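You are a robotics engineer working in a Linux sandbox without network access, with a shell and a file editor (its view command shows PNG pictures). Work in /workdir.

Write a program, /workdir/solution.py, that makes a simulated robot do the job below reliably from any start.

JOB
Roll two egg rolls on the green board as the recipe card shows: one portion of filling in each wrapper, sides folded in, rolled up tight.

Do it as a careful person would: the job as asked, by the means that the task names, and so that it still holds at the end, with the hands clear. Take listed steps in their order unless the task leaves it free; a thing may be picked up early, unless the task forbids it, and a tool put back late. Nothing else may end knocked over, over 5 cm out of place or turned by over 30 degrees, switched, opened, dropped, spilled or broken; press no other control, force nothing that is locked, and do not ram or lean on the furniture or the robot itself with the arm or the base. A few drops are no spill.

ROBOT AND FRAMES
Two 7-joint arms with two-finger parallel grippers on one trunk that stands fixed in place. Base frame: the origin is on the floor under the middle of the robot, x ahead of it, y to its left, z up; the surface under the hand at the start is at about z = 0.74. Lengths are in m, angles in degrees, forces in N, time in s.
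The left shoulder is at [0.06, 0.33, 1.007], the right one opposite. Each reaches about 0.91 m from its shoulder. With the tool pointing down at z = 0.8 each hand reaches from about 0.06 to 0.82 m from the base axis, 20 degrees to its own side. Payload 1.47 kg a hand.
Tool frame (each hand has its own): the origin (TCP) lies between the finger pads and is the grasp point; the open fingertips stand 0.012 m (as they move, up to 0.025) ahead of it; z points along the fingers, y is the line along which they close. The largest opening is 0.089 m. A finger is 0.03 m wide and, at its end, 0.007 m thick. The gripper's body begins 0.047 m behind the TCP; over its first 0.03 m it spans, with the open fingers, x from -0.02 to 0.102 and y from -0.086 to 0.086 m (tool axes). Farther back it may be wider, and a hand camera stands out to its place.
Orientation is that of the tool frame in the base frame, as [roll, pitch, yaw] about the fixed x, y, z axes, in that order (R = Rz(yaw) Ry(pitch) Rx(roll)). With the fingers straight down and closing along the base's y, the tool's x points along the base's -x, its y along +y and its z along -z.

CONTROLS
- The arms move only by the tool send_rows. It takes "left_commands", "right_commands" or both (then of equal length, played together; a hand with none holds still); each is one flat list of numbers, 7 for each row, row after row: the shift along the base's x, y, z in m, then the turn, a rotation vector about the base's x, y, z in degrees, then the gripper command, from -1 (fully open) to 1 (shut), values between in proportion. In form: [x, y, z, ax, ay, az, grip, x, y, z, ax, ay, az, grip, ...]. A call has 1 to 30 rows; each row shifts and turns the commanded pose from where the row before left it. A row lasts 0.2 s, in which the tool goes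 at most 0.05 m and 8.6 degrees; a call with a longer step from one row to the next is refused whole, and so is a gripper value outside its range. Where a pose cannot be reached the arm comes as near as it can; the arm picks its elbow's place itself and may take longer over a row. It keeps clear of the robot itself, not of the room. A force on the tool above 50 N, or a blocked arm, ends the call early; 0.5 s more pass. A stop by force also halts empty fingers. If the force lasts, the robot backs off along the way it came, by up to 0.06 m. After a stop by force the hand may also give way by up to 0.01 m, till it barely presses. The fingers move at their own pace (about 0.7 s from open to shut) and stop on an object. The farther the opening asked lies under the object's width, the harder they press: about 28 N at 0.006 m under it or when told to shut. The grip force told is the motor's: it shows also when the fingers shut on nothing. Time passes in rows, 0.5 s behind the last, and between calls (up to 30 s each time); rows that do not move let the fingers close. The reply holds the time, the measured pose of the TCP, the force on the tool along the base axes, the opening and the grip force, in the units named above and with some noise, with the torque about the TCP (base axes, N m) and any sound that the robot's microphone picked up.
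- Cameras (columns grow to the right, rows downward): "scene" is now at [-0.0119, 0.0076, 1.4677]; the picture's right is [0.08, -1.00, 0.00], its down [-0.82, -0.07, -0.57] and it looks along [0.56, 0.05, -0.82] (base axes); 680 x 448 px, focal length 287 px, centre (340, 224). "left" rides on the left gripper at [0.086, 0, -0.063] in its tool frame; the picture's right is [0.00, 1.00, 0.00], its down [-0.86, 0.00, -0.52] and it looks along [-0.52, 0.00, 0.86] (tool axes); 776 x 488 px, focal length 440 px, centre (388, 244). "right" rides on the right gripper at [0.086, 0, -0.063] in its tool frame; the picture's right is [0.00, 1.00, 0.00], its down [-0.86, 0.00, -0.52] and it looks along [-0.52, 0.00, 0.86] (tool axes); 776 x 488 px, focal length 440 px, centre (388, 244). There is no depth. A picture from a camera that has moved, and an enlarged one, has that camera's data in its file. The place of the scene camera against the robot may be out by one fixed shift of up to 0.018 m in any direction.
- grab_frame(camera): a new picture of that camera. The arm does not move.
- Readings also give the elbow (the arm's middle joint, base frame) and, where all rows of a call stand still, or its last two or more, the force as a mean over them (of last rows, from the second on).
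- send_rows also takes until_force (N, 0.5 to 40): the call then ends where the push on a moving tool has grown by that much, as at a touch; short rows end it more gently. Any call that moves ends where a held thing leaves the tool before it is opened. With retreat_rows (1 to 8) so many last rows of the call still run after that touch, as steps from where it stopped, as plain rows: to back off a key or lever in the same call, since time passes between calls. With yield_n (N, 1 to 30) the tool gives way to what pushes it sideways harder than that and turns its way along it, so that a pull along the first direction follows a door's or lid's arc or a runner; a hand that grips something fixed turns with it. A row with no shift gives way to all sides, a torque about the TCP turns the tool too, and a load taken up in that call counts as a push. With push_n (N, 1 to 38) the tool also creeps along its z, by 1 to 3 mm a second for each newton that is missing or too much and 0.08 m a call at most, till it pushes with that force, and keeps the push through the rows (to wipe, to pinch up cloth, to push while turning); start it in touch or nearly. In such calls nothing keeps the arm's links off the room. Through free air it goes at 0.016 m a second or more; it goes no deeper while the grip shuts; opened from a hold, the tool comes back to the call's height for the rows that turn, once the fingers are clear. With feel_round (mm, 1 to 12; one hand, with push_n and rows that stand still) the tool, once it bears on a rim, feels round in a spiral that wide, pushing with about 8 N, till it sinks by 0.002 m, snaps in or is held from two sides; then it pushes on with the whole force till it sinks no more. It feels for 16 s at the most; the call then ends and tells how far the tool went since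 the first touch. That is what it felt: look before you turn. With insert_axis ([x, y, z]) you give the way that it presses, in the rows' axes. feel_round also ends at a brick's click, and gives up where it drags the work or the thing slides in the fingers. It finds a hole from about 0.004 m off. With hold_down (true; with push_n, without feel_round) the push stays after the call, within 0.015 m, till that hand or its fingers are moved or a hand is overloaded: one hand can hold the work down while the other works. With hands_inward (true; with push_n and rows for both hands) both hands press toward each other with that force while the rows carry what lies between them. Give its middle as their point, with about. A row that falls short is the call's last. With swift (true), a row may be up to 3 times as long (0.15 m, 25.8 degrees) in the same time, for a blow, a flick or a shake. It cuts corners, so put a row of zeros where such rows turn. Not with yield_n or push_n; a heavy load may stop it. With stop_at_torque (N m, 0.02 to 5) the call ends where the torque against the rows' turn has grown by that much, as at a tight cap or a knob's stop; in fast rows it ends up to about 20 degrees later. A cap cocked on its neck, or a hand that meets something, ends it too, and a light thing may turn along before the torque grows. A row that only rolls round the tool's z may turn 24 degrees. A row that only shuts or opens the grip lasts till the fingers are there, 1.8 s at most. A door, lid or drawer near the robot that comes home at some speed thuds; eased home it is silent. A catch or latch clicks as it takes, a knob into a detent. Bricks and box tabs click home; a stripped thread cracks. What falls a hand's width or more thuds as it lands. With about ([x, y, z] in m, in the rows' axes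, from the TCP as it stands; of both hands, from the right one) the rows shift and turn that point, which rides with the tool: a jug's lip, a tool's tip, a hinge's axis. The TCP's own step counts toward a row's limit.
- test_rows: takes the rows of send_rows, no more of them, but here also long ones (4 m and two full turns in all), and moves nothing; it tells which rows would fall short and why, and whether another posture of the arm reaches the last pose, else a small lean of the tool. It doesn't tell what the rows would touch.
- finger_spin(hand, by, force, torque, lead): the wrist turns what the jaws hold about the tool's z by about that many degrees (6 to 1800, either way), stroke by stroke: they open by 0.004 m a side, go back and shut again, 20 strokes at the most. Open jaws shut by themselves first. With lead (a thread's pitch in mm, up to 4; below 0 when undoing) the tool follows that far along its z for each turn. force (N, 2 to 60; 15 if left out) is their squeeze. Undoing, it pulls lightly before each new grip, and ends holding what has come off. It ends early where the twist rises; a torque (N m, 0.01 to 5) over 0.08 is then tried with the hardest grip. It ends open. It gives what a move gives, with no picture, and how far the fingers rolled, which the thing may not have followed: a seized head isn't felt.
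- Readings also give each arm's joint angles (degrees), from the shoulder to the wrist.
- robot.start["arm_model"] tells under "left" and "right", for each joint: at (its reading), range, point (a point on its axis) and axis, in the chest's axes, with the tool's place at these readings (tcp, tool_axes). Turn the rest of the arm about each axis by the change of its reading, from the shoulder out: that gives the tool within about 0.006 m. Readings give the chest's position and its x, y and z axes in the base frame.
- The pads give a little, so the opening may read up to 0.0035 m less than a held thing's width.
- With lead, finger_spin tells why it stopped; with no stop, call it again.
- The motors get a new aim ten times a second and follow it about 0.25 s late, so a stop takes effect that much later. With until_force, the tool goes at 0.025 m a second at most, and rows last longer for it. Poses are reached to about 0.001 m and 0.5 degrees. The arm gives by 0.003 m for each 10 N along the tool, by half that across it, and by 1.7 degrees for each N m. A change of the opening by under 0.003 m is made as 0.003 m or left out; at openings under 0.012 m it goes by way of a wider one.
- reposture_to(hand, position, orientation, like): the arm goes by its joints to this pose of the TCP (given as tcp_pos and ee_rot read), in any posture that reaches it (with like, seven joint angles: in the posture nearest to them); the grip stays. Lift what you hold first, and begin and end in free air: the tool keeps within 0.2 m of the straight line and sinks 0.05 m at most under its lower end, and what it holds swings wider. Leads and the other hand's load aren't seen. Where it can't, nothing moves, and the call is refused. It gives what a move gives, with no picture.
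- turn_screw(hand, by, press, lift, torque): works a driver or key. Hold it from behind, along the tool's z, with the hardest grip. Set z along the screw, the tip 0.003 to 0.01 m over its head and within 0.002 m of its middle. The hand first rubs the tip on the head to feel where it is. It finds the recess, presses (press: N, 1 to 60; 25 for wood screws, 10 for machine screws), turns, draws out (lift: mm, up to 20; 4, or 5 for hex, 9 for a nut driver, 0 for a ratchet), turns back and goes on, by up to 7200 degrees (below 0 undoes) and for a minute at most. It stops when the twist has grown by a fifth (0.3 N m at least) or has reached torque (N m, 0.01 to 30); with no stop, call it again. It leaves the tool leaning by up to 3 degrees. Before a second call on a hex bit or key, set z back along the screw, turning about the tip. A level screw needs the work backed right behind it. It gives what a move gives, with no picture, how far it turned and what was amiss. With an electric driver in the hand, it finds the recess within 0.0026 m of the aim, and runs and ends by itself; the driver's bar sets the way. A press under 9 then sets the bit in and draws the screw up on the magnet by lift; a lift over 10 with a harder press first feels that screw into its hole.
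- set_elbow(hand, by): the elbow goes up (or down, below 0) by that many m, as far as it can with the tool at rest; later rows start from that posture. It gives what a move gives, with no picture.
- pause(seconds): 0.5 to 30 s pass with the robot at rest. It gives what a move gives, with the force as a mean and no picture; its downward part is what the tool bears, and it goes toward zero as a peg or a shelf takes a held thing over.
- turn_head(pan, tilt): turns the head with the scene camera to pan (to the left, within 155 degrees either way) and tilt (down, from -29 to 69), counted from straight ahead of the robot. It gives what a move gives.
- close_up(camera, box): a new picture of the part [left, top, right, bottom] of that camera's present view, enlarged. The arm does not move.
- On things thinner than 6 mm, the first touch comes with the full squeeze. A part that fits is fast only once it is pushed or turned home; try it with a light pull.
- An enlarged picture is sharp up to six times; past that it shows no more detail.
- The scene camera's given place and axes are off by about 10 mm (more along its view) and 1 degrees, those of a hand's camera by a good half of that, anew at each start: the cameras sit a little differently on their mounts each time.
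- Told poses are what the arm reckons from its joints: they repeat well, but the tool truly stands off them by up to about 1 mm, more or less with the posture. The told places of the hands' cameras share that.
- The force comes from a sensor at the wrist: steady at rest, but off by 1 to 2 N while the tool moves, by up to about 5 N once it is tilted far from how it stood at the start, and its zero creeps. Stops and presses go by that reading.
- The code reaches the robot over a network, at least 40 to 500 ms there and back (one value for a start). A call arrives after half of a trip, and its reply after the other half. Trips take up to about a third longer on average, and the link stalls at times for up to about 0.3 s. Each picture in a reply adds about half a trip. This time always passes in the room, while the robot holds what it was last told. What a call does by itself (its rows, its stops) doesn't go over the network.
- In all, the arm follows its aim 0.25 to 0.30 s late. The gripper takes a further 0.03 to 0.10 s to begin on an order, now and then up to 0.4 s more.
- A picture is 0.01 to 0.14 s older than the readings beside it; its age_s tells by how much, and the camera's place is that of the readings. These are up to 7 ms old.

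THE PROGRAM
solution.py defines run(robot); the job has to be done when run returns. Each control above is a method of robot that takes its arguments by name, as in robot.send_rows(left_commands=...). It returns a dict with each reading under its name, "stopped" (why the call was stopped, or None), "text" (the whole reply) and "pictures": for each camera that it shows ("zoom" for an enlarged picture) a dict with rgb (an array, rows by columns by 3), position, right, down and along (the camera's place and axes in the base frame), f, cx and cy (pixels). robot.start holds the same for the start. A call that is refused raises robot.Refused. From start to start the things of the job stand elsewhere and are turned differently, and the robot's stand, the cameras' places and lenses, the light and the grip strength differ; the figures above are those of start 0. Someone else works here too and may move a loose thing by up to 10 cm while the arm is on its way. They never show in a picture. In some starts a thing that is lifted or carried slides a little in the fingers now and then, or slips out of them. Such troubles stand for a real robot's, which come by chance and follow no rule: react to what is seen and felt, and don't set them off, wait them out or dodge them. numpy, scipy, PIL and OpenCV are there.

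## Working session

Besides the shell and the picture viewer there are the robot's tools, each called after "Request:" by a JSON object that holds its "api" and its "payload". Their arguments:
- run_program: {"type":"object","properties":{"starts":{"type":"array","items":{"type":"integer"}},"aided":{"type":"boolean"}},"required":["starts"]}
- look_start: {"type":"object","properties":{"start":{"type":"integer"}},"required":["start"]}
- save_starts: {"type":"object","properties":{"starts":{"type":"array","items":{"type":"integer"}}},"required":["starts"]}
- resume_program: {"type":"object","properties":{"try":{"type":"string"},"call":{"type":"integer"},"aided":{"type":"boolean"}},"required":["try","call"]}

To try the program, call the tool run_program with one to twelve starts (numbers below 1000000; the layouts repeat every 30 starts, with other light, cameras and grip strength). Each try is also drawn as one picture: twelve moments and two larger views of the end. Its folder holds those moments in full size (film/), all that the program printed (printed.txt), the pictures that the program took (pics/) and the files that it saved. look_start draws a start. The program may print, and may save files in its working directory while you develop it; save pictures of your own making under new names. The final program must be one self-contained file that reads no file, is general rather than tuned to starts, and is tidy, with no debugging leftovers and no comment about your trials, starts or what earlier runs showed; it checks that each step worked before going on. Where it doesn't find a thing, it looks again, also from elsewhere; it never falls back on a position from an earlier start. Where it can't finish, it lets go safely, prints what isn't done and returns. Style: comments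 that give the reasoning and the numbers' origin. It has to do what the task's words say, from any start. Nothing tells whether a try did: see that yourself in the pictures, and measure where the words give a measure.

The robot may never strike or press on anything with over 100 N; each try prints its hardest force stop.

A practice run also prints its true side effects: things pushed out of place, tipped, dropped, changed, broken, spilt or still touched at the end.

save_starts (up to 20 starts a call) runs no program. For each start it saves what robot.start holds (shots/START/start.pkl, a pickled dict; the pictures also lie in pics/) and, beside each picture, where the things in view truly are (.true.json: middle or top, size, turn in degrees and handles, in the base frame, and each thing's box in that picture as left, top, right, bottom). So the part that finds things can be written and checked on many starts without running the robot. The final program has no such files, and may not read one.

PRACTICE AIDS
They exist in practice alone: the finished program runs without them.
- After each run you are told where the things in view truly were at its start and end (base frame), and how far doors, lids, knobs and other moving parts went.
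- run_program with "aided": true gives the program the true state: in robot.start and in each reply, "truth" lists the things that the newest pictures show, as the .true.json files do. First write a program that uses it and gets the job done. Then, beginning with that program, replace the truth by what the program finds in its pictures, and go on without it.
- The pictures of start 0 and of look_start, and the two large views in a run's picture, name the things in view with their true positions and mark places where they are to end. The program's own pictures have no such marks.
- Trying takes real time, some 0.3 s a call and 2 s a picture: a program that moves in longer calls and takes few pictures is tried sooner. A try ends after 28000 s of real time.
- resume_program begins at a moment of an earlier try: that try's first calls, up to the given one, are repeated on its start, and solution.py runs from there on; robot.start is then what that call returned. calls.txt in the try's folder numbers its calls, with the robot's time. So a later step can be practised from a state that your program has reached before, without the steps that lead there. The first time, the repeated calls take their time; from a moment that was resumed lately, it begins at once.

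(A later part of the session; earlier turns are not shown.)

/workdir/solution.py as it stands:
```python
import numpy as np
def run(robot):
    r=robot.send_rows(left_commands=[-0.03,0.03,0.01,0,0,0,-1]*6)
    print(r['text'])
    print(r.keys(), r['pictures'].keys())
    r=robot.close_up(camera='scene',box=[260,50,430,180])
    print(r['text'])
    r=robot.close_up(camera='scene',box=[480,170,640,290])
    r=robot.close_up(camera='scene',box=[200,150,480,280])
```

View /tmp/m0.png

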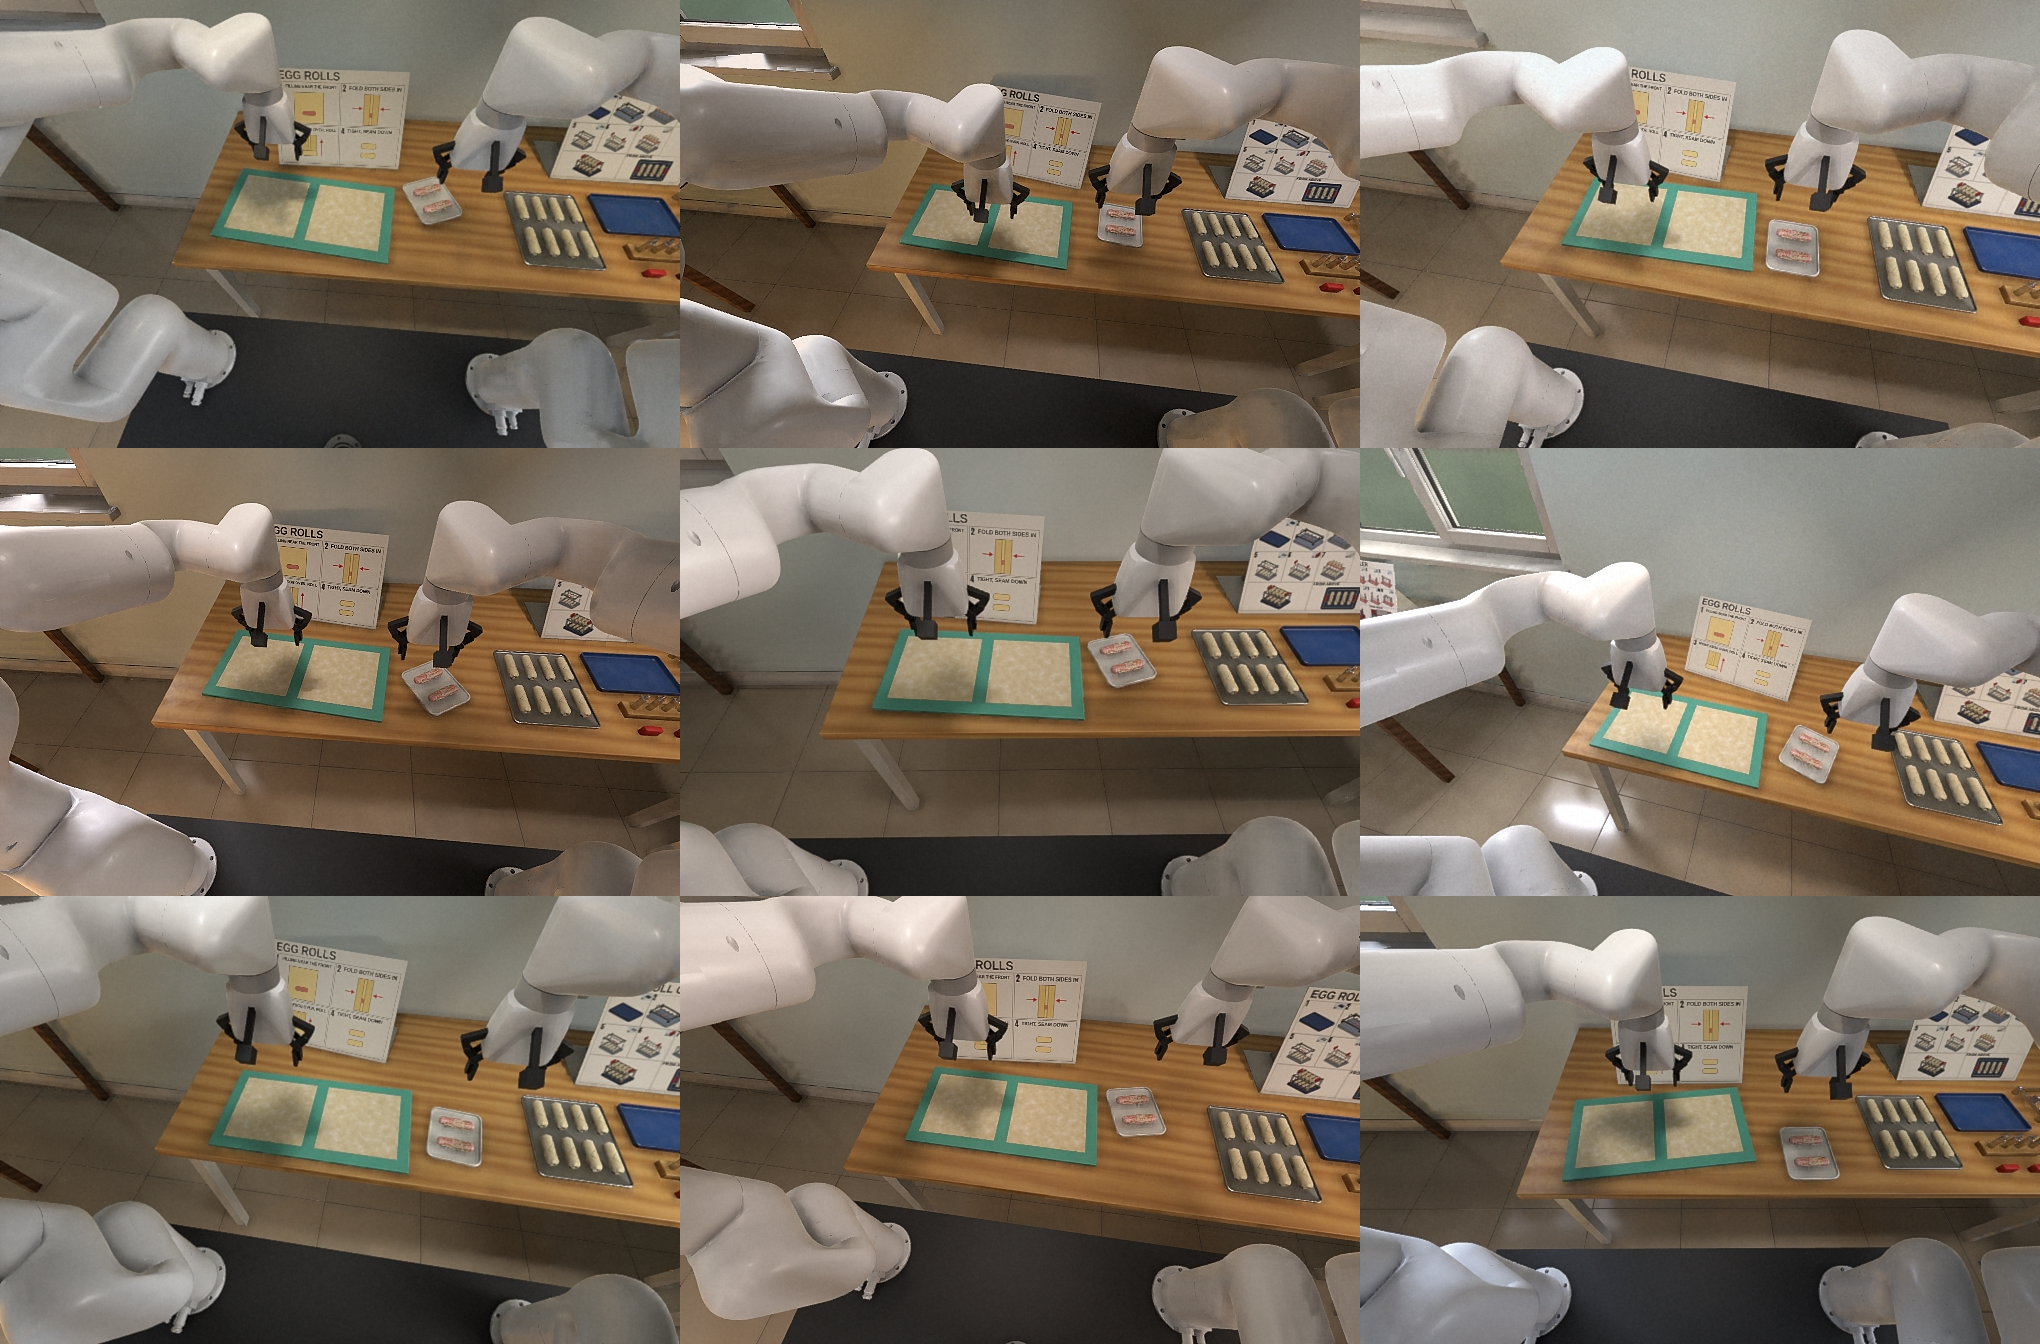

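```bash
cd /workdir; ls runs/003_start0 runs/003_start0/*; cat runs/003_start0/calls.txt; python3 - <<'EOF'
import pickle
for i in range(15):
    s=pickle.load(open(f'/workdir/shots/{i}/start.pkl','rb'))
    import json
    t=json.load(open(f'/workdir/shots/{i}/pics/000_scene.true.json'))['things']
    print(i,s['left_tcp_pos'],s['right_tcp_pos'],s['head pan, tilt'],s['chest position'])
    for x in t:
        if 'mini' in x['name']: continue
        print('   ',x['name'],x['centre'],x.get('size'),x.get('yaw'),x.get('own_corners',''))
EOF
```

```text
runs/003_start0/calls.txt
runs/003_start0/film.png
runs/003_start0/printed.txt
runs/003_start0/solution.py

runs/003_start0:
calls.txt
film
film.png
pics
printed.txt
solution.py

runs/003_start0/film:
00_0s.png
01_0s.png
02_0s.png
03_0s.png
04_0s.png
05_0s.png
06_2s.png
07_2s.png
08_2s.png
09_2s.png
10_2s.png
11_2s.png

runs/003_start0/pics:
000_left.json
000_left.png
000_right.json
000_right.png
000_scene.json
000_scene.png
002_zoom.json
002_zoom.png
003_zoom.json
003_zoom.png
004_zoom.json
004_zoom.png
1 1.8 s send_rows
2 1.9 s close_up
3 2.1 s close_up
4 2.3 s close_up
0 [0.4931, 0.205, 0.9958] [0.4096, -0.2151, 1.0352] [4.8, 55.5] [0.0001, 0.0001, 1.0072]
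    square wrapper [0.513, 0.282, 0.753] None None [[0.416, 0.399, 0.753], [0.396, 0.185, 0.753], [0.61, 0.165, 0.753], [0.63, 0.379, 0.753]]
    square wrapper [0.489, 0.033, 0.753] None None [[0.392, 0.15, 0.753], [0.372, -0.064, 0.753], [0.586, -0.084, 0.753], [0.606, 0.13, 0.753]]
    pork filling portion [0.545, -0.25, 0.756] [0.095, 0.029, 0.023] -67.0 
    pork filling portion [0.609, -0.223, 0.756] [0.095, 0.029, 0.023] -67.0 
    green rolling board [0.501, 0.157, 0.746] [0.53, 0.28, 0.012] -95.0 
    square filling dish [0.577, -0.236, 0.746] [0.14, 0.17, 0.012] -67.0 
    recipe card [0.799, 0.079, 0.873] [0.42, 0.193, 0.265] -89.0 
1 [0.4453, 0.1265, 0.9787] [0.4344, -0.1583, 1.0487] [6.6, 50.9] [-0.0001, 0.0, 1.007]
    square wrapper [0.609, 0.299, 0.753] None None [[0.51, 0.414, 0.753], [0.494, 0.2, 0.753], [0.709, 0.184, 0.753], [0.724, 0.399, 0.753]]
    square wrapper [0.591, 0.05, 0.753] None None [[0.492, 0.165, 0.753], [0.476, -0.05, 0.753], [0.691, -0.065, 0.753], [0.706, 0.149, 0.753]]
    pork filling portion [0.604, -0.251, 0.756] [0.095, 0.029, 0.023] -98.0 
    pork filling portion [0.673, -0.26, 0.756] [0.095, 0.029, 0.023] -98.0 
    green rolling board [0.6, 0.175, 0.746] [0.53, 0.28, 0.012] -94.0 
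    square filling dish [0.639, -0.255, 0.746] [0.14, 0.17, 0.012] -98.0 
2 [0.4435, 0.2418, 0.9878] [0.4496, -0.1094, 1.0352] [10.0, 52.4] [0.0001, 0.0002, 1.0068]
    square wrapper [0.566, 0.341, 0.753] None None [[0.456, 0.447, 0.753], [0.46, 0.232, 0.753], [0.675, 0.236, 0.753], [0.671, 0.451, 0.753]]
    square wrapper [0.571, 0.091, 0.753] None None [[0.461, 0.197, 0.753], [0.465, -0.018, 0.753], [0.68, -0.014, 0.753], [0.676, 0.201, 0.753]]
    pork filling portion [0.496, -0.155, 0.756] [0.095, 0.029, 0.023] -91.0 
    pork filling portion [0.566, -0.156, 0.756] [0.095, 0.029, 0.023] -91.0 
    green rolling board [0.568, 0.216, 0.746] [0.53, 0.28, 0.012] -89.0 
    square filling dish [0.531, -0.155, 0.746] [0.14, 0.17, 0.012] -91.0 
    recipe card [0.86, 0.279, 0.873] [0.42, 0.193, 0.265] -95.0 
3 [0.4993, 0.1914, 0.9932] [0.4427, -0.1349, 1.0265] [5.7, 50.7] [0.0002, 0.0001, 1.0069]
    square wrapper [0.618, 0.304, 0.753] None None [[0.522, 0.422, 0.753], [0.5, 0.208, 0.753], [0.714, 0.186, 0.753], [0.736, 0.4, 0.753]]
    square wrapper [0.593, 0.055, 0.753] None None [[0.497, 0.173, 0.753], [0.475, -0.041, 0.753], [0.689, -0.063, 0.753], [0.711, 0.151, 0.753]]
    pork filling portion [0.544, -0.243, 0.756] [0.095, 0.029, 0.023] -59.0 
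    pork filling portion [0.604, -0.207, 0.756] [0.095, 0.029, 0.023] -59.0 
    green rolling board [0.605, 0.179, 0.746] [0.53, 0.28, 0.012] -96.0 
    square filling dish [0.574, -0.225, 0.746] [0.14, 0.17, 0.012] -59.0 
4 [0.4452, 0.1258, 1.0454] [0.4137, -0.2059, 1.0717] [-1.0, 51.5] [-0.0001, -0.0002, 1.007]
    square wrapper [0.59, 0.209, 0.753] None None [[0.49, 0.323, 0.753], [0.476, 0.109, 0.753], [0.69, 0.094, 0.753], [0.705, 0.309, 0.753]]
    square wrapper [0.574, -0.041, 0.753] None None [[0.474, 0.074, 0.753], [0.459, -0.141, 0.753], [0.674, -0.155, 0.753], [0.688, 0.059, 0.753]]
    pork filling portion [0.585, -0.306, 0.756] [0.095, 0.029, 0.023] -74.0 
    pork filling portion [0.652, -0.286, 0.756] [0.095, 0.029, 0.023] -74.0 
    green rolling board [0.582, 0.084, 0.746] [0.53, 0.28, 0.012] -94.0 
    square filling dish [0.619, -0.296, 0.746] [0.14, 0.17, 0.012] -74.0 
5 [0.3911, 0.2472, 1.0635] [0.4226, -0.1875, 1.0475] [14.4, 41.4] [0.0, -0.0001, 1.007]
    square wrapper [0.566, 0.349, 0.753] None None [[0.462, 0.46, 0.753], [0.456, 0.245, 0.753], [0.671, 0.238, 0.753], [0.677, 0.453, 0.753]]
    square wrapper [0.559, 0.099, 0.753] None None [[0.455, 0.21, 0.753], [0.448, -0.005, 0.753], [0.663, -0.011, 0.753], [0.67, 0.203, 0.753]]
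    pork filling portion [0.538, -0.165, 0.756] [0.095, 0.029, 0.023] -112.0 
    pork filling portion [0.603, -0.191, 0.756] [0.095, 0.029, 0.023] -112.0 
    square filling dish [0.571, -0.178, 0.746] [0.14, 0.17, 0.012] -112.0 
    green rolling board [0.563, 0.224, 0.746] [0.53, 0.28, 0.012] -92.0 
6 [0.4123, 0.2101, 1.0615] [0.4164, -0.2024, 1.0715] [9.1, 54.1] [0.0001, -0.0, 1.0071]
    square wrapper [0.513, 0.287, 0.753] None None [[0.407, 0.396, 0.753], [0.405, 0.181, 0.753], [0.62, 0.179, 0.753], [0.622, 0.394, 0.753]]
    square wrapper [0.511, 0.037, 0.753] None None [[0.405, 0.146, 0.753], [0.403, -0.069, 0.753], [0.618, -0.071, 0.753], [0.62, 0.144, 0.753]]
    pork filling portion [0.472, -0.218, 0.756] [0.095, 0.029, 0.023] -96.0 
    pork filling portion [0.541, -0.226, 0.756] [0.095, 0.029, 0.023] -96.0 
    green rolling board [0.512, 0.162, 0.746] [0.53, 0.28, 0.012] -91.0 
    square filling dish [0.506, -0.222, 0.746] [0.14, 0.17, 0.012] -96.0 
7 [0.4286, 0.1758, 1.0337] [0.4814, -0.2704, 1.0282] [7.4, 56.1] [0.0, 0.0001, 1.007]
    square wrapper [0.482, 0.239, 0.753] None None [[0.375, 0.348, 0.753], [0.373, 0.133, 0.753], [0.588, 0.13, 0.753], [0.59, 0.345, 0.753]]
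    square wrapper [0.479, -0.011, 0.753] None None [[0.373, 0.098, 0.753], [0.371, -0.117, 0.753], [0.586, -0.12, 0.753], [0.588, 0.095, 0.753]]
    pork filling portion [0.499, -0.268, 0.756] [0.095, 0.029, 0.023] -78.0 
    pork filling portion [0.568, -0.253, 0.756] [0.095, 0.029, 0.023] -78.0 
    square filling dish [0.534, -0.261, 0.746] [0.14, 0.17, 0.012] -78.0 
    green rolling board [0.481, 0.114, 0.746] [0.53, 0.28, 0.012] -91.0 
    recipe card [0.783, 0.137, 0.873] [0.42, 0.193, 0.265] -86.0 
    small baking sheet [0.45, -0.588, 0.745] [0.225, 0.27, 0.01] -90.0 
8 [0.4529, 0.0947, 1.011] [0.4033, -0.227, 1.0478] [-0.7, 54.7] [-0.0, -0.0001, 1.007]
    square wrapper [0.484, 0.233, 0.753] None None [[0.365, 0.327, 0.753], [0.389, 0.114, 0.753], [0.603, 0.139, 0.753], [0.578, 0.352, 0.753]]
    square wrapper [0.512, -0.015, 0.753] None None [[0.393, 0.079, 0.753], [0.418, -0.135, 0.753], [0.632, -0.11, 0.753], [0.607, 0.104, 0.753]]
    pork filling portion [0.384, -0.321, 0.756] [0.095, 0.029, 0.023] -89.0 
    pork filling portion [0.454, -0.32, 0.756] [0.095, 0.029, 0.023] -89.0 
    green rolling board [0.498, 0.109, 0.746] [0.53, 0.28, 0.012] -83.0 
    square filling dish [0.419, -0.321, 0.746] [0.14, 0.17, 0.012] -89.0 
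    recipe card [0.782, 0.055, 0.873] [0.42, 0.193, 0.265] -89.0 
9 [0.4306, 0.1698, 1.0184] [0.454, -0.2099, 1.0851] [12.0, 54.2] [-0.0, -0.0001, 1.0069]
    square wrapper [0.516, 0.345, 0.753] None None [[0.425, 0.467, 0.753], [0.394, 0.255, 0.753], [0.607, 0.223, 0.753], [0.638, 0.436, 0.753]]
    square wrapper [0.48, 0.098, 0.753] None None [[0.389, 0.22, 0.753], [0.358, 0.007, 0.753], [0.57, -0.024, 0.753], [0.602, 0.189, 0.753]]
    pork filling portion [0.513, -0.214, 0.756] [0.095, 0.029, 0.023] -110.0 
    pork filling portion [0.579, -0.238, 0.756] [0.095, 0.029, 0.023] -110.0 
    green rolling board [0.498, 0.222, 0.746] [0.53, 0.28, 0.012] -98.0 
    square filling dish [0.546, -0.226, 0.746] [0.14, 0.17, 0.012] -110.0 
    recipe card [0.828, 0.166, 0.873] [0.42, 0.193, 0.265] -83.0 
10 [0.4312, 0.1683, 1.0611] [0.4301, -0.1717, 1.0075] [11.7, 59.5] [0.0001, -0.0001, 1.0071]
    square wrapper [0.398, 0.272, 0.753] None None [[0.299, 0.388, 0.753], [0.283, 0.173, 0.753], [0.497, 0.156, 0.753], [0.514, 0.371, 0.753]]
    square wrapper [0.379, 0.023, 0.753] None None [[0.28, 0.138, 0.753], [0.263, -0.076, 0.753], [0.477, -0.093, 0.753], [0.494, 0.122, 0.753]]
    pork filling portion [0.452, -0.261, 0.756] [0.095, 0.029, 0.023] -84.0 
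    pork filling portion [0.522, -0.254, 0.756] [0.095, 0.029, 0.023] -84.0 
    square filling dish [0.487, -0.257, 0.746] [0.14, 0.17, 0.012] -84.0 
    green rolling board [0.388, 0.147, 0.746] [0.53, 0.28, 0.012] -94.0 
    recipe card [0.693, 0.191, 0.873] [0.42, 0.193, 0.265] -86.0 
11 [0.3721, 0.1226, 1.0732] [0.4763, -0.3259, 1.0233] [3.6, 49.9] [0.0002, -0.0, 1.0072]
    square wrapper [0.516, 0.208, 0.753] None None [[0.398, 0.303, 0.753], [0.421, 0.089, 0.753], [0.634, 0.112, 0.753], [0.612, 0.326, 0.753]]
    square wrapper [0.542, -0.041, 0.753] None None [[0.424, 0.055, 0.753], [0.447, -0.159, 0.753], [0.661, -0.137, 0.753], [0.638, 0.077, 0.753]]
    pork filling portion [0.483, -0.33, 0.756] [0.095, 0.029, 0.023] -68.0 
    pork filling portion [0.548, -0.304, 0.756] [0.095, 0.029, 0.023] -68.0 
    square filling dish [0.516, -0.317, 0.746] [0.14, 0.17, 0.012] -68.0 
    green rolling board [0.529, 0.083, 0.746] [0.53, 0.28, 0.012] -84.0 
    small baking sheet [0.55, -0.638, 0.745] [0.225, 0.27, 0.01] -90.0 
12 [0.4628, -0.0011, 1.0711] [0.4397, -0.3362, 1.0249] [-21.2, 53.6] [-0.0001, -0.0, 1.007]
    square wrapper [0.423, 0.153, 0.753] None None [[0.317, 0.261, 0.753], [0.315, 0.046, 0.753], [0.53, 0.044, 0.753], [0.532, 0.259, 0.753]]
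    square wrapper [0.421, -0.097, 0.753] None None [[0.314, 0.011, 0.753], [0.312, -0.204, 0.753], [0.527, -0.206, 0.753], [0.529, 0.009, 0.753]]
    pork filling portion [0.373, -0.357, 0.756] [0.095, 0.029, 0.023] -93.0 
    pork filling portion [0.443, -0.36, 0.756] [0.095, 0.029, 0.023] -93.0 
    square filling dish [0.408, -0.359, 0.746] [0.14, 0.17, 0.012] -93.0 
    green rolling board [0.422, 0.028, 0.746] [0.53, 0.28, 0.012] -91.0 
    recipe card [0.693, -0.072, 0.873] [0.42, 0.193, 0.265] -89.0 
13 [0.4467, 0.1214, 1.0185] [0.4187, -0.1965, 1.0148] [8.7, 59.2] [0.0, 0.0, 1.0072]
    square wrapper [0.377, 0.298, 0.753] None None [[0.253, 0.386, 0.753], [0.29, 0.174, 0.753], [0.501, 0.211, 0.753], [0.465, 0.422, 0.753]]
    square wrapper [0.42, 0.052, 0.753] None None [[0.296, 0.139, 0.753], [0.332, -0.072, 0.753], [0.544, -0.036, 0.753], [0.507, 0.176, 0.753]]
    pork filling portion [0.419, -0.268, 0.756] [0.095, 0.029, 0.023] -100.0 
    pork filling portion [0.488, -0.28, 0.756] [0.095, 0.029, 0.023] -100.0 
    green rolling board [0.399, 0.175, 0.746] [0.53, 0.28, 0.012] -80.0 
    square filling dish [0.454, -0.274, 0.746] [0.14, 0.17, 0.012] -100.0 
    recipe card [0.705, 0.061, 0.873] [0.42, 0.193, 0.265] -90.0 
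14 [0.4884, 0.3201, 0.9774] [0.5363, -0.2025, 0.9858] [18.9, 57.4] [0.0001, -0.0001, 1.0071]
    square wrapper [0.422, 0.339, 0.753] None None [[0.308, 0.44, 0.753], [0.322, 0.225, 0.753], [0.536, 0.239, 0.753], [0.523, 0.453, 0.753]]
    square wrapper [0.438, 0.09, 0.753] None None [[0.324, 0.19, 0.753], [0.338, -0.024, 0.753], [0.552, -0.011, 0.753], [0.539, 0.204, 0.753]]
    pork filling portion [0.487, -0.207, 0.756] [0.095, 0.029, 0.023] -59.0 
    pork filling portion [0.547, -0.17, 0.756] [0.095, 0.029, 0.023] -59.0 
    square filling dish [0.517, -0.188, 0.746] [0.14, 0.17, 0.012] -59.0 
    green rolling board [0.43, 0.215, 0.746] [0.53, 0.28, 0.012] -86.0 
    recipe card [0.74, 0.281, 0.873] [0.42, 0.193, 0.265] -94.0 
    small baking sheet [0.45, -0.538, 0.745] [0.225, 0.27, 0.01] -90.0 
```

View /workdir/runs/003_start0/pics/002_zoom.png

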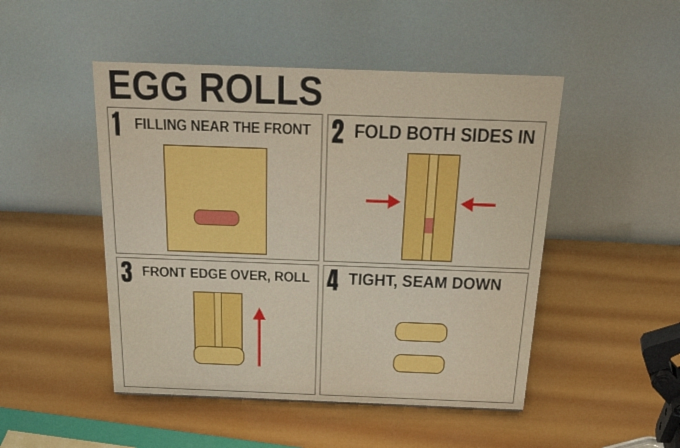

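View /workdir/runs/003_start0/film.png

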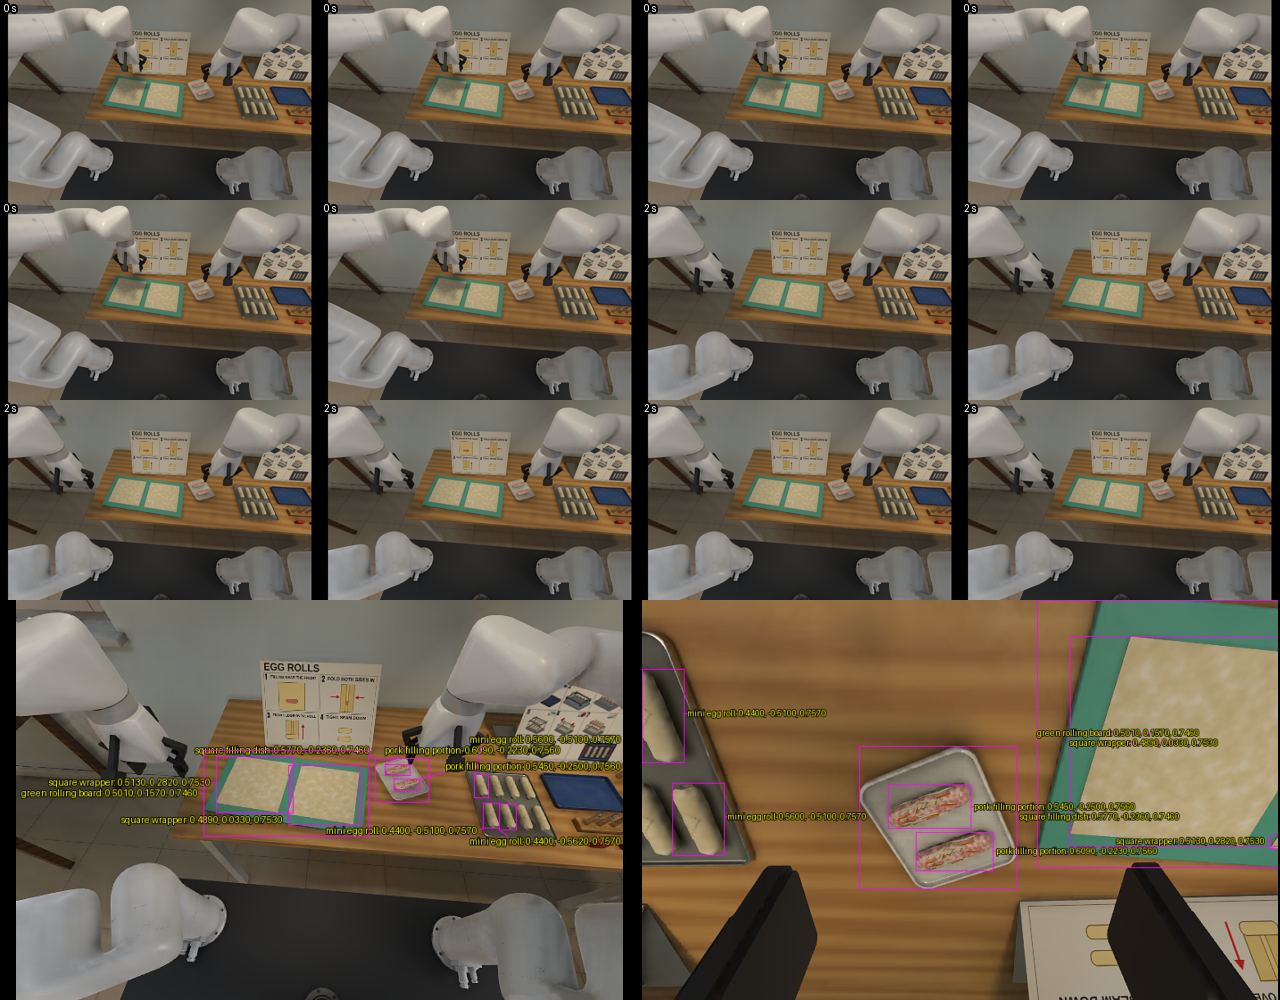

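```bash
mkdir -p /workdir/dev; cd /workdir/dev; cat > lib.py <<'EOF'
import numpy as np, time, cv2
from scipy.spatial.transform import Rotation as Rot

WMAX=0.0889
def grip_for(w): return float(np.clip(1-2*w/WMAX,-1,1))
def tip_ahead(w):
    y=0.035465-(WMAX-w)/2
    return 0.012+np.sqrt(0.055**2-y*y)-0.042039
DOWN=np.diag([-1.,1.,-1.])
def Rz(a): return Rot.from_euler('z',a,degrees=True).as_matrix()
def Rv(ax,a): return Rot.from_rotvec(np.array(ax,float)/np.linalg.norm(ax)*np.radians(a)).as_matrix()
Z=np.array([0,0,1.])
class Bot:
    def __init__(s,robot):
        s.r=robot; s.last=robot.start; s.w={}
        for h in('left','right'): s.w[h]=s.last[h+'_width']
        s.truth=robot.start.get('truth')
    def take(s,r):
        if 'left_tcp_pos' in r: s.last=r
        return r
    def pos(s,h): return np.array(s.last[h+'_tcp_pos'])
    def R(s,h): return Rot.from_euler('xyz',s.last[h+'_ee_rot'],degrees=True).as_matrix()
    def force(s,h): return np.array(s.last[h+'_contact_force'])
    def rows(s,h,way,step=0.04,turn=8.0):
        p,R,w=s.pos(h),s.R(h),s.w[h]; out=[]
        for q in way:
            p2=p if q.get('p') is None else np.array(q['p'],float); R2=R if q.get('R') is None else q['R']; w2=q.get('w',w)
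            rv=Rot.from_matrix(R2@R.T).as_rotvec(degrees=True)
            n=max(1,q.get('n',1),int(np.ceil(np.linalg.norm(p2-p)/q.get('step',step))),int(np.ceil(np.linalg.norm(rv)/turn)))
            for i in range(n):
                ww=w+(w2-w)*(i+1)/n if q.get('ramp') else w2
                out.append(list((p2-p)/n)+list(rv/n)+[grip_for(ww)])
            p,R,w=p2,R2,w2
        s.w[h]=w
        return out
    def go(s,left=None,right=None,step=0.04,tag='',**kw):
        rows={}
        for h,way in(('left',left),('right',right)):
            if way is not None: rows[h]=s.rows(h,way if isinstance(way,list) else [way],step)
        n=max(len(v) for v in rows.values())
        for h,v in rows.items(): v+= [[0]*6+[v[-1][6]]]*(n-len(v))
        for i in range(0,n,30):
            t=time.time()
            r=s.take(s.r.send_rows(**{h+'_commands':[float(x) for row in v[i:i+30] for x in row] for h,v in rows.items()},**kw))
            for h in rows: print(f"[{tag}] t={r['time']} real={time.time()-t:.1f} {h} p={r[h+'_tcp_pos']} rot={r[h+'_ee_rot']} F={r[h+'_contact_force']} w={r[h+'_width']} g={r[h+'_grasp_force']} stop={r['stopped']}",r.get('sound',''),flush=True)
            if r['stopped']: break
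        return r
    def mv(s,h,way,**kw): return s.go(**{h:way},**kw)
    def snap(s,cam,box=None):
        r=s.r.grab_frame(camera=cam) if box is None else s.r.close_up(camera=cam,box=[int(b) for b in box])
        s.take(r)
        if 'truth' in r: s.truth=r['truth']
        return r['pictures'][cam if box is None else 'zoom']
    def things(s,name): return [t for t in s.truth if name in t['name']]
    def tell(s):
        for t in s.truth:
            if 'wrapper' in t['name'] or 'pork' in t['name']: print('   ',{k:v for k,v in t.items() if k not in('box','corners','foot_top_z')})
def proj(pic,P):
    d=np.asarray(P,float)-np.array(pic['position'])
    z=d@np.array(pic['along'])
    return np.stack([pic['cx']+pic['f']*(d@np.array(pic['right']))/z,pic['cy']+pic['f']*(d@np.array(pic['down']))/z],-1)
def save(pic,name): cv2.imwrite(name+'.jpg',np.ascontiguousarray(np.array(pic['rgb'],np.uint8)[...,::-1]))
def zoom(b,P,name,half=55):
    c=proj(b.r.start['pictures']['scene'] if 'scene' in b.r.start.get('pictures',{}) else b.scene,P)
    pic=b.snap('scene',[c[0]-half*1.5,c[1]-half,c[0]+half*1.5,c[1]+half]); save(pic,name); return pic
def look_R(eye,target,up=Z):
    """tool pose such that the hand camera is at eye and looks at target, picture upright"""
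    a=np.array(target,float)-eye; a/=np.linalg.norm(a)
    right=np.cross(a,up); right/=np.linalg.norm(right); down=np.cross(a,right)
    C=np.array([[0,1,0],[-0.856,0,-0.517],[-0.517,0,0.856]]).T
    R=np.stack([right,down,a],1)@np.linalg.inv(C)
    R=Rot.from_matrix(R).as_matrix()
    return eye-R@np.array([0.086,0,-0.063]),R
EOF
cat > mk.sh <<'EOF'
#!/bin/bash
cd /workdir/dev; cat lib.py "$@" > ../solution.py
EOF
chmod +x mk.sh
cat > e1.py <<'EOF'
def run(robot):
    b=Bot(robot)
    W=sorted(b.things('wrapper'),key=lambda t:t['centre'][1])
    F=sorted(b.things('pork'),key=lambda t:t['centre'][0])
    c=np.array(W[0]['own_corners']); ctr=c.mean(0)
    u=c[2]-c[1]; u/=np.linalg.norm(u); v=np.cross(Z,u); yaw=np.degrees(np.arctan2(u[1],u[0]))
    f=F[0]; fp=np.array(f['centre'])
    # closing across the log: tool y along log normal
    R=Rz(f['yaw']+180)@DOWN
    print(robot.test_rows(right_commands=[0,0,0,0,0,f['yaw']+180,-1])['text'])
    print(robot.test_rows(right_commands=[0,0,0,0,0,f['yaw'],-1])['text'])
    R=Rz(f['yaw'])@DOWN
    b.go(left={'p':[0.42,0.33,1.0]},right={'p':[fp[0],fp[1],0.86],'R':R,'w':0.05},tag='above')
    save(b.snap('right'),'a1')
    b.mv('right',{'p':[fp[0],fp[1],0.747+0.025]},step=0.02,tag='down')
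    for w in(0.034,0.030,0.027,0.024):
        b.mv('right',{'w':w,'n':2},tag='close %.3f'%w)
        if b.last['right_grasp_force']>2: break
    save(b.snap('right'),'a2'); b.tell()
    b.mv('right',{'p':[fp[0],fp[1],0.84]},step=0.02,tag='up')
    save(b.snap('right'),'a3'); b.tell()
    tp=ctr-u*(0.1075-0.06)
    R=Rz(yaw-90)@DOWN
    b.mv('right',{'p':[tp[0],tp[1],0.84],'R':R},tag='carry')
    b.mv('right',{'p':[tp[0],tp[1],0.747+0.025+0.009]},step=0.02,tag='lower')
    b.mv('right',{'w':0.045,'n':2},tag='open')
    b.mv('right',{'p':[tp[0],tp[1],0.88]},tag='up')
    save(b.snap('right'),'a4'); b.tell()
EOF
./mk.sh e1.py
```

```text
(no output)
```

Request:
{"api": "run_program", "payload": {"starts": [0], "aided": true}}

```text
start 0: the program ran to its end; ended at 18 s after 17 calls; force stops 0; side effects: portion0 broken; picture: runs/004_start0/film.png
truly, at the start (base frame, m): square wrapper middle [0.513, 0.282, 0.753], its own corners [[0.416, 0.399, 0.753], [0.396, 0.185, 0.753], [0.61, 0.165, 0.753], [0.63, 0.379, 0.753]], 100% lying open; square wrapper middle [0.489, 0.033, 0.753], its own corners [[0.392, 0.15, 0.753], [0.372, -0.064, 0.753], [0.586, -0.084, 0.753], [0.606, 0.13, 0.753]], 100% lying open; pork filling portion middle [0.545, -0.25, 0.756], turned -67.0 degrees; pork filling portion middle [0.609, -0.223, 0.756], turned -67.0 degrees; green rolling board middle [0.501, 0.157, 0.746], turned -95.0 degrees; square filling dish middle [0.577, -0.236, 0.746], turned -67.0 degrees; recipe card middle [0.799, 0.079, 0.873], turned -89.0 degrees; mini egg roll middle [0.44, -0.51, 0.757], turned 0.0 degrees; mini egg roll middle [0.56, -0.51, 0.757], turned 0.0 degrees; mini egg roll middle [0.44, -0.562, 0.757], turned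 0.0 degrees
truly, at the end (base frame, m): square wrapper middle [0.513, 0.282, 0.753], its own corners [[0.416, 0.399, 0.753], [0.396, 0.185, 0.753], [0.61, 0.165, 0.753], [0.63, 0.379, 0.753]], 100% lying open; square wrapper middle [0.489, 0.033, 0.753], its own corners [[0.392, 0.15, 0.753], [0.372, -0.064, 0.753], [0.586, -0.084, 0.753], [0.606, 0.13, 0.753]], 100% lying open; pork filling portion middle [0.442, 0.038, 0.765], turned -96.0 degrees; pork filling portion middle [0.609, -0.222, 0.756], turned -67.0 degrees; green rolling board middle [0.501, 0.157, 0.746], turned -95.0 degrees; square filling dish middle [0.577, -0.236, 0.746], turned -67.0 degrees; recipe card middle [0.799, 0.079, 0.873], turned -89.0 degrees
96, 0.185, 0.753], [0.61, 0.165, 0.753], [0.63, 0.379, 0.753]], 'lies_open': 1.0}
    {'name': 'square wrapper', 'centre': [0.489, 0.033, 0.753], 'top_z': 0.753, 'own_corners': [[0.392, 0.15, 0.753], [0.372, -0.064, 0.753], [0.586, -0.084, 0.753], [0.606, 0.13, 0.753]], 'lies_open': 1.0}
    {'name': 'pork filling portion', 'centre': [0.544, -0.25, 0.756], 'size': [0.095, 0.029, 0.023], 'yaw': -67.0, 'tilt': 1}
    {'name': 'pork filling portion', 'centre': [0.609, -0.222, 0.756], 'size': [0.095, 0.029, 0.023], 'yaw': -67.0, 'tilt': 1}
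[up] t=11.3 real=1.4 right p=[0.5447, -0.2504, 0.8394] rot=[179.9, -0.2, 113.0] F=[-0.7, 0.4, -0.7] w=0.0241 g=0.8 stop=None 
    {'name': 'square wrapper', 'centre': [0.513, 0.282, 0.753], 'top_z': 0.753, 'own_corners': [[0.416, 0.399, 0.753], [0.396, 0.185, 0.753], [0.61, 0.165, 0.753], [0.63, 0.379, 0.753]], 'lies_open': 1.0}
    {'name': 'square wrapper', 'centre': [0.489, 0.033, 0.753], 'top_z': 0.753, 'own_corners': [[0.392, 0.15, 0.753], [0.372, -0.064, 0.753], [0.586, -0.084, 0.753], [0.606, 0.13, 0.753]], 'lies_open': 1.0}
    {'name': 'pork filling portion', 'centre': [0.544, -0.249, 0.824], 'size': [0.095, 0.029, 0.023], 'yaw': -67.0, 'tilt': 1}
    {'name': 'pork filling portion', 'centre': [0.609, -0.222, 0.756], 'size': [0.095, 0.029, 0.023], 'yaw': -67.0, 'tilt': 1}
[carry] t=13.7 real=2.2 right p=[0.4418, 0.0377, 0.8404] rot=[179.9, 0.1, 84.8] F=[-0.7, -0.3, -0.6] w=0.0241 g=0.8 stop=None 
[lower] t=14.9 real=1.9 right p=[0.4421, 0.0378, 0.7816] rot=[179.9, -0.1, 85.0] F=[0.0, 0.5, -0.5] w=0.0241 g=0.6 stop=None 
[open] t=16.1 real=2.4 right p=[0.4422, 0.0376, 0.7811] rot=[179.9, -0.1, 85.0] F=[0.0, 0.2, -0.2] w=0.0449 g=0.0 stop=None 
[up] t=17.4 real=1.1 right p=[0.4411, 0.0369, 0.881] rot=[179.9, -0.1, 85.0] F=[-0.1, 0.1, -0.5] w=0.0449 g=0.1 stop=None 
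    {'name': 'square wrapper', 'centre': [0.513, 0.282, 0.753], 'top_z': 0.753, 'own_corners': [[0.416, 0.399, 0.753], [0.396, 0.185, 0.753], [0.61, 0.165, 0.753], [0.63, 0.379, 0.753]], 'lies_open': 1.0}
    {'name': 'square wrapper', 'centre': [0.489, 0.033, 0.753], 'top_z': 0.753, 'own_corners': [[0.392, 0.15, 0.753], [0.372, -0.064, 0.753], [0.586, -0.084, 0.753], [0.606, 0.13, 0.753]], 'lies_open': 1.0}
    {'name': 'pork filling portion', 'centre': [0.442, 0.038, 0.765], 'size': [0.095, 0.029, 0.023], 'yaw': -96.0, 'tilt': 0}
    {'name': 'pork filling portion', 'centre': [0.609, -0.222, 0.756], 'size': [0.095, 0.029, 0.023], 'yaw': -67.0, 'tilt': 1}
```

```bash
cd /workdir; ls runs; ls runs/004*; cat runs/004*/printed.txt
```

```text
002_start0
003_start0
004_start0
a1.jpg
a2.jpg
a3.jpg
a4.jpg
calls.txt
film
film.png
pics
printed.txt
solution.py
right hand would fall short: row 1 (row 1: the arm would meet the robot's body; short by 0.0 m and 26.0 degrees; another posture of the arm reaches the last pose)
every row is in reach
[above] t=2.7 real=1.5 left p=[0.42, 0.3295, 0.9999] rot=[180.0, 0.1, -179.9] F=[-0.3, 0.1, 0.3] w=0.0888 g=0.0 stop=None 
[above] t=2.7 real=1.5 right p=[0.5451, -0.2502, 0.8591] rot=[-179.9, -0.1, 113.1] F=[0.6, 0.9, -0.1] w=0.0501 g=0.1 stop=None 
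[down] t=4.7 real=1.1 right p=[0.5443, -0.2509, 0.7721] rot=[-180.0, -0.2, 113.1] F=[-0.2, 0.2, -0.4] w=0.0501 g=0.0 stop=None 
[close 0.034] t=5.9 real=0.7 right p=[0.5443, -0.2508, 0.7722] rot=[-180.0, -0.2, 113.1] F=[0.0, 0.5, -0.6] w=0.0341 g=0.0 stop=None 
[close 0.030] t=7.2 real=1.1 right p=[0.5443, -0.2508, 0.7722] rot=[-180.0, -0.2, 113.1] F=[0.0, 0.5, -0.3] w=0.03 g=0.0 stop=None 
[close 0.027] t=8.2 real=0.9 right p=[0.5443, -0.2508, 0.7723] rot=[-180.0, -0.2, 113.1] F=[-0.2, 0.4, -0.3] w=0.0272 g=0.6 stop=None 
[close 0.024] t=9.6 real=1.3 right p=[0.5443, -0.2508, 0.7725] rot=[-180.0, -0.2, 113.1] F=[-0.2, 0.5, -0.3] w=0.0279 g=0.1 stop=stopped in row 2 (right hand): the held thing left the tool; the commanded pose is now the measured one 
    {'name': 'square wrapper', 'centre': [0.513, 0.282, 0.753], 'top_z': 0.753, 'own_corners': [[0.416, 0.399, 0.753], [0.396, 0.185, 0.753], [0.61, 0.165, 0.753], [0.63, 0.379, 0.753]], 'lies_open': 1.0}
    {'name': 'square wrapper', 'centre': [0.489, 0.033, 0.753], 'top_z': 0.753, 'own_corners': [[0.392, 0.15, 0.753], [0.372, -0.064, 0.753], [0.586, -0.084, 0.753], [0.606, 0.13, 0.753]], 'lies_open': 1.0}
    {'name': 'pork filling portion', 'centre': [0.544, -0.25, 0.756], 'size': [0.095, 0.029, 0.023], 'yaw': -67.0, 'tilt': 1}
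    {'name': 'pork filling portion', 'centre': [0.609, -0.222, 0.756], 'size': [0.095, 0.029, 0.023], 'yaw': -67.0, 'tilt': 1}
[up] t=11.3 real=1.4 right p=[0.5447, -0.2504, 0.8394] rot=[179.9, -0.2, 113.0] F=[-0.7, 0.4, -0.7] w=0.0241 g=0.8 stop=None 
    {'name': 'square wrapper', 'centre': [0.513, 0.282, 0.753], 'top_z': 0.753, 'own_corners': [[0.416, 0.399, 0.753], [0.396, 0.185, 0.753], [0.61, 0.165, 0.753], [0.63, 0.379, 0.753]], 'lies_open': 1.0}
    {'name': 'square wrapper', 'centre': [0.489, 0.033, 0.753], 'top_z': 0.753, 'own_corners': [[0.392, 0.15, 0.753], [0.372, -0.064, 0.753], [0.586, -0.084, 0.753], [0.606, 0.13, 0.753]], 'lies_open': 1.0}
    {'name': 'pork filling portion', 'centre': [0.544, -0.249, 0.824], 'size': [0.095, 0.029, 0.023], 'yaw': -67.0, 'tilt': 1}
    {'name': 'pork filling portion', 'centre': [0.609, -0.222, 0.756], 'size': [0.095, 0.029, 0.023], 'yaw': -67.0, 'tilt': 1}
[carry] t=13.7 real=2.2 right p=[0.4418, 0.0377, 0.8404] rot=[179.9, 0.1, 84.8] F=[-0.7, -0.3, -0.6] w=0.0241 g=0.8 stop=None 
[lower] t=14.9 real=1.9 right p=[0.4421, 0.0378, 0.7816] rot=[179.9, -0.1, 85.0] F=[0.0, 0.5, -0.5] w=0.0241 g=0.6 stop=None 
[open] t=16.1 real=2.4 right p=[0.4422, 0.0376, 0.7811] rot=[179.9, -0.1, 85.0] F=[0.0, 0.2, -0.2] w=0.0449 g=0.0 stop=None 
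[up] t=17.4 real=1.1 right p=[0.4411, 0.0369, 0.881] rot=[179.9, -0.1, 85.0] F=[-0.1, 0.1, -0.5] w=0.0449 g=0.1 stop=None 
    {'name': 'square wrapper', 'centre': [0.513, 0.282, 0.753], 'top_z': 0.753, 'own_corners': [[0.416, 0.399, 0.753], [0.396, 0.185, 0.753], [0.61, 0.165, 0.753], [0.63, 0.379, 0.753]], 'lies_open': 1.0}
    {'name': 'square wrapper', 'centre': [0.489, 0.033, 0.753], 'top_z': 0.753, 'own_corners': [[0.392, 0.15, 0.753], [0.372, -0.064, 0.753], [0.586, -0.084, 0.753], [0.606, 0.13, 0.753]], 'lies_open': 1.0}
    {'name': 'pork filling portion', 'centre': [0.442, 0.038, 0.765], 'size': [0.095, 0.029, 0.023], 'yaw': -96.0, 'tilt': 0}
    {'name': 'pork filling portion', 'centre': [0.609, -0.222, 0.756], 'size': [0.095, 0.029, 0.023], 'yaw': -67.0, 'tilt': 1}
```

```bash
cd /workdir/dev; cat > mont.py <<'EOF'
import sys,glob
from PIL import Image, ImageDraw
# usage: mont.py cols width files...
cols=int(sys.argv[1]); W=int(sys.argv[2]); fs=sys.argv[3:]
ims=[Image.open(f).convert('RGB') for f in fs]
H=max(int(W*i.size[1]/i.size[0]) for i in ims)
rows=(len(ims)+cols-1)//cols
M=Image.new('RGB',(W*cols,H*rows))
for j,(im,f) in enumerate(zip(ims,fs)):
    im=im.resize((W,int(W*im.size[1]/im.size[0])),Image.LANCZOS)
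    ImageDraw.Draw(im).text((3,3),'/'.join(f.split('/')[-2:]),fill=(255,255,0))
    M.paste(im,((j%cols)*W,(j//cols)*H))
M.save('/tmp/m.png')
EOF
python3 mont.py 2 600 ../runs/004*/a?.jpg
```

```text
(no output)
```

View /tmp/m.png

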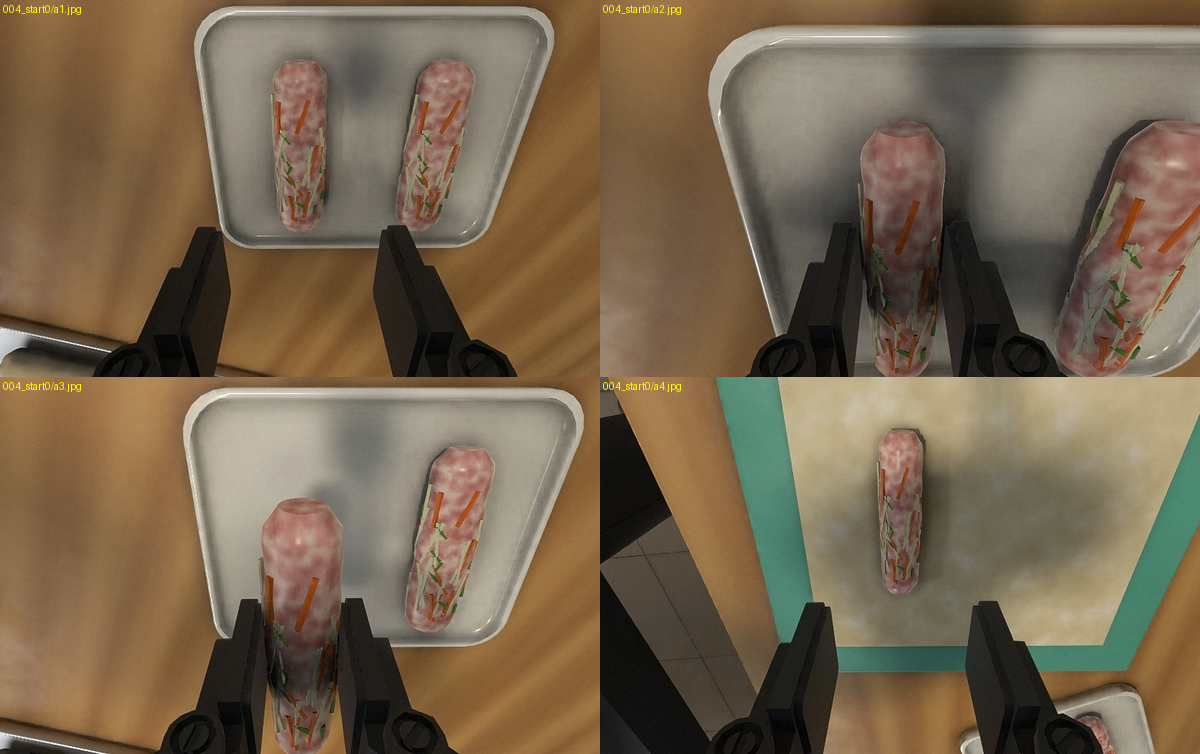

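```bash
cd /workdir/dev; cat > e2.py <<'EOF'
def run(robot):
    b=Bot(robot)
    W=sorted(b.things('wrapper'),key=lambda t:t['centre'][1])
    F=sorted(b.things('pork'),key=lambda t:t['centre'][0])
    b.go(left={'p':[0.35,0.45,1.0]})
    k=int(round(abs(F[0]['yaw'])))
    ws={67:(0.0275,0.0265),98:(0.028,0.027),91:(0.026,0.0255)}[k]
    for i in range(2):
        c=np.array(W[i]['own_corners']); ctr=c.mean(0)
        u=c[2]-c[1]; u/=np.linalg.norm(u); v=np.cross(Z,u); yaw=np.degrees(np.arctan2(u[1],u[0]))
        f=F[i]; fp=np.array(f['centre'])
        R=Rz(f['yaw']+180 if 0 else f['yaw'])@DOWN
        b.go(right={'p':[fp[0],fp[1],0.86],'R':R,'w':0.045},tag='above')
        b.mv('right',{'p':[fp[0],fp[1],0.747+0.025]},step=0.02,tag='down')
        b.mv('right',{'w':0.034,'n':1},tag='close')
        b.mv('right',{'w':ws[i],'n':2},tag='close %.4f'%ws[i])
        b.mv('right',{'p':[fp[0],fp[1],0.84]},step=0.02,tag='up')
        save(b.snap('right'),'a%d'%i); print(b.things('pork'))
        tp=ctr-u*(0.1075-0.06)
        R=Rz(yaw-90)@DOWN
        b.mv('right',{'p':[tp[0],tp[1],0.84],'R':R},tag='carry')
        b.mv('right',{'p':[tp[0],tp[1],0.747+0.025+0.009]},step=0.02,tag='lower')
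        b.mv('right',{'w':0.045,'n':2},tag='open')
        b.mv('right',{'p':[tp[0],tp[1],0.88]},tag='up')
EOF
./mk.sh e2.py
```

```text
(no output)
```

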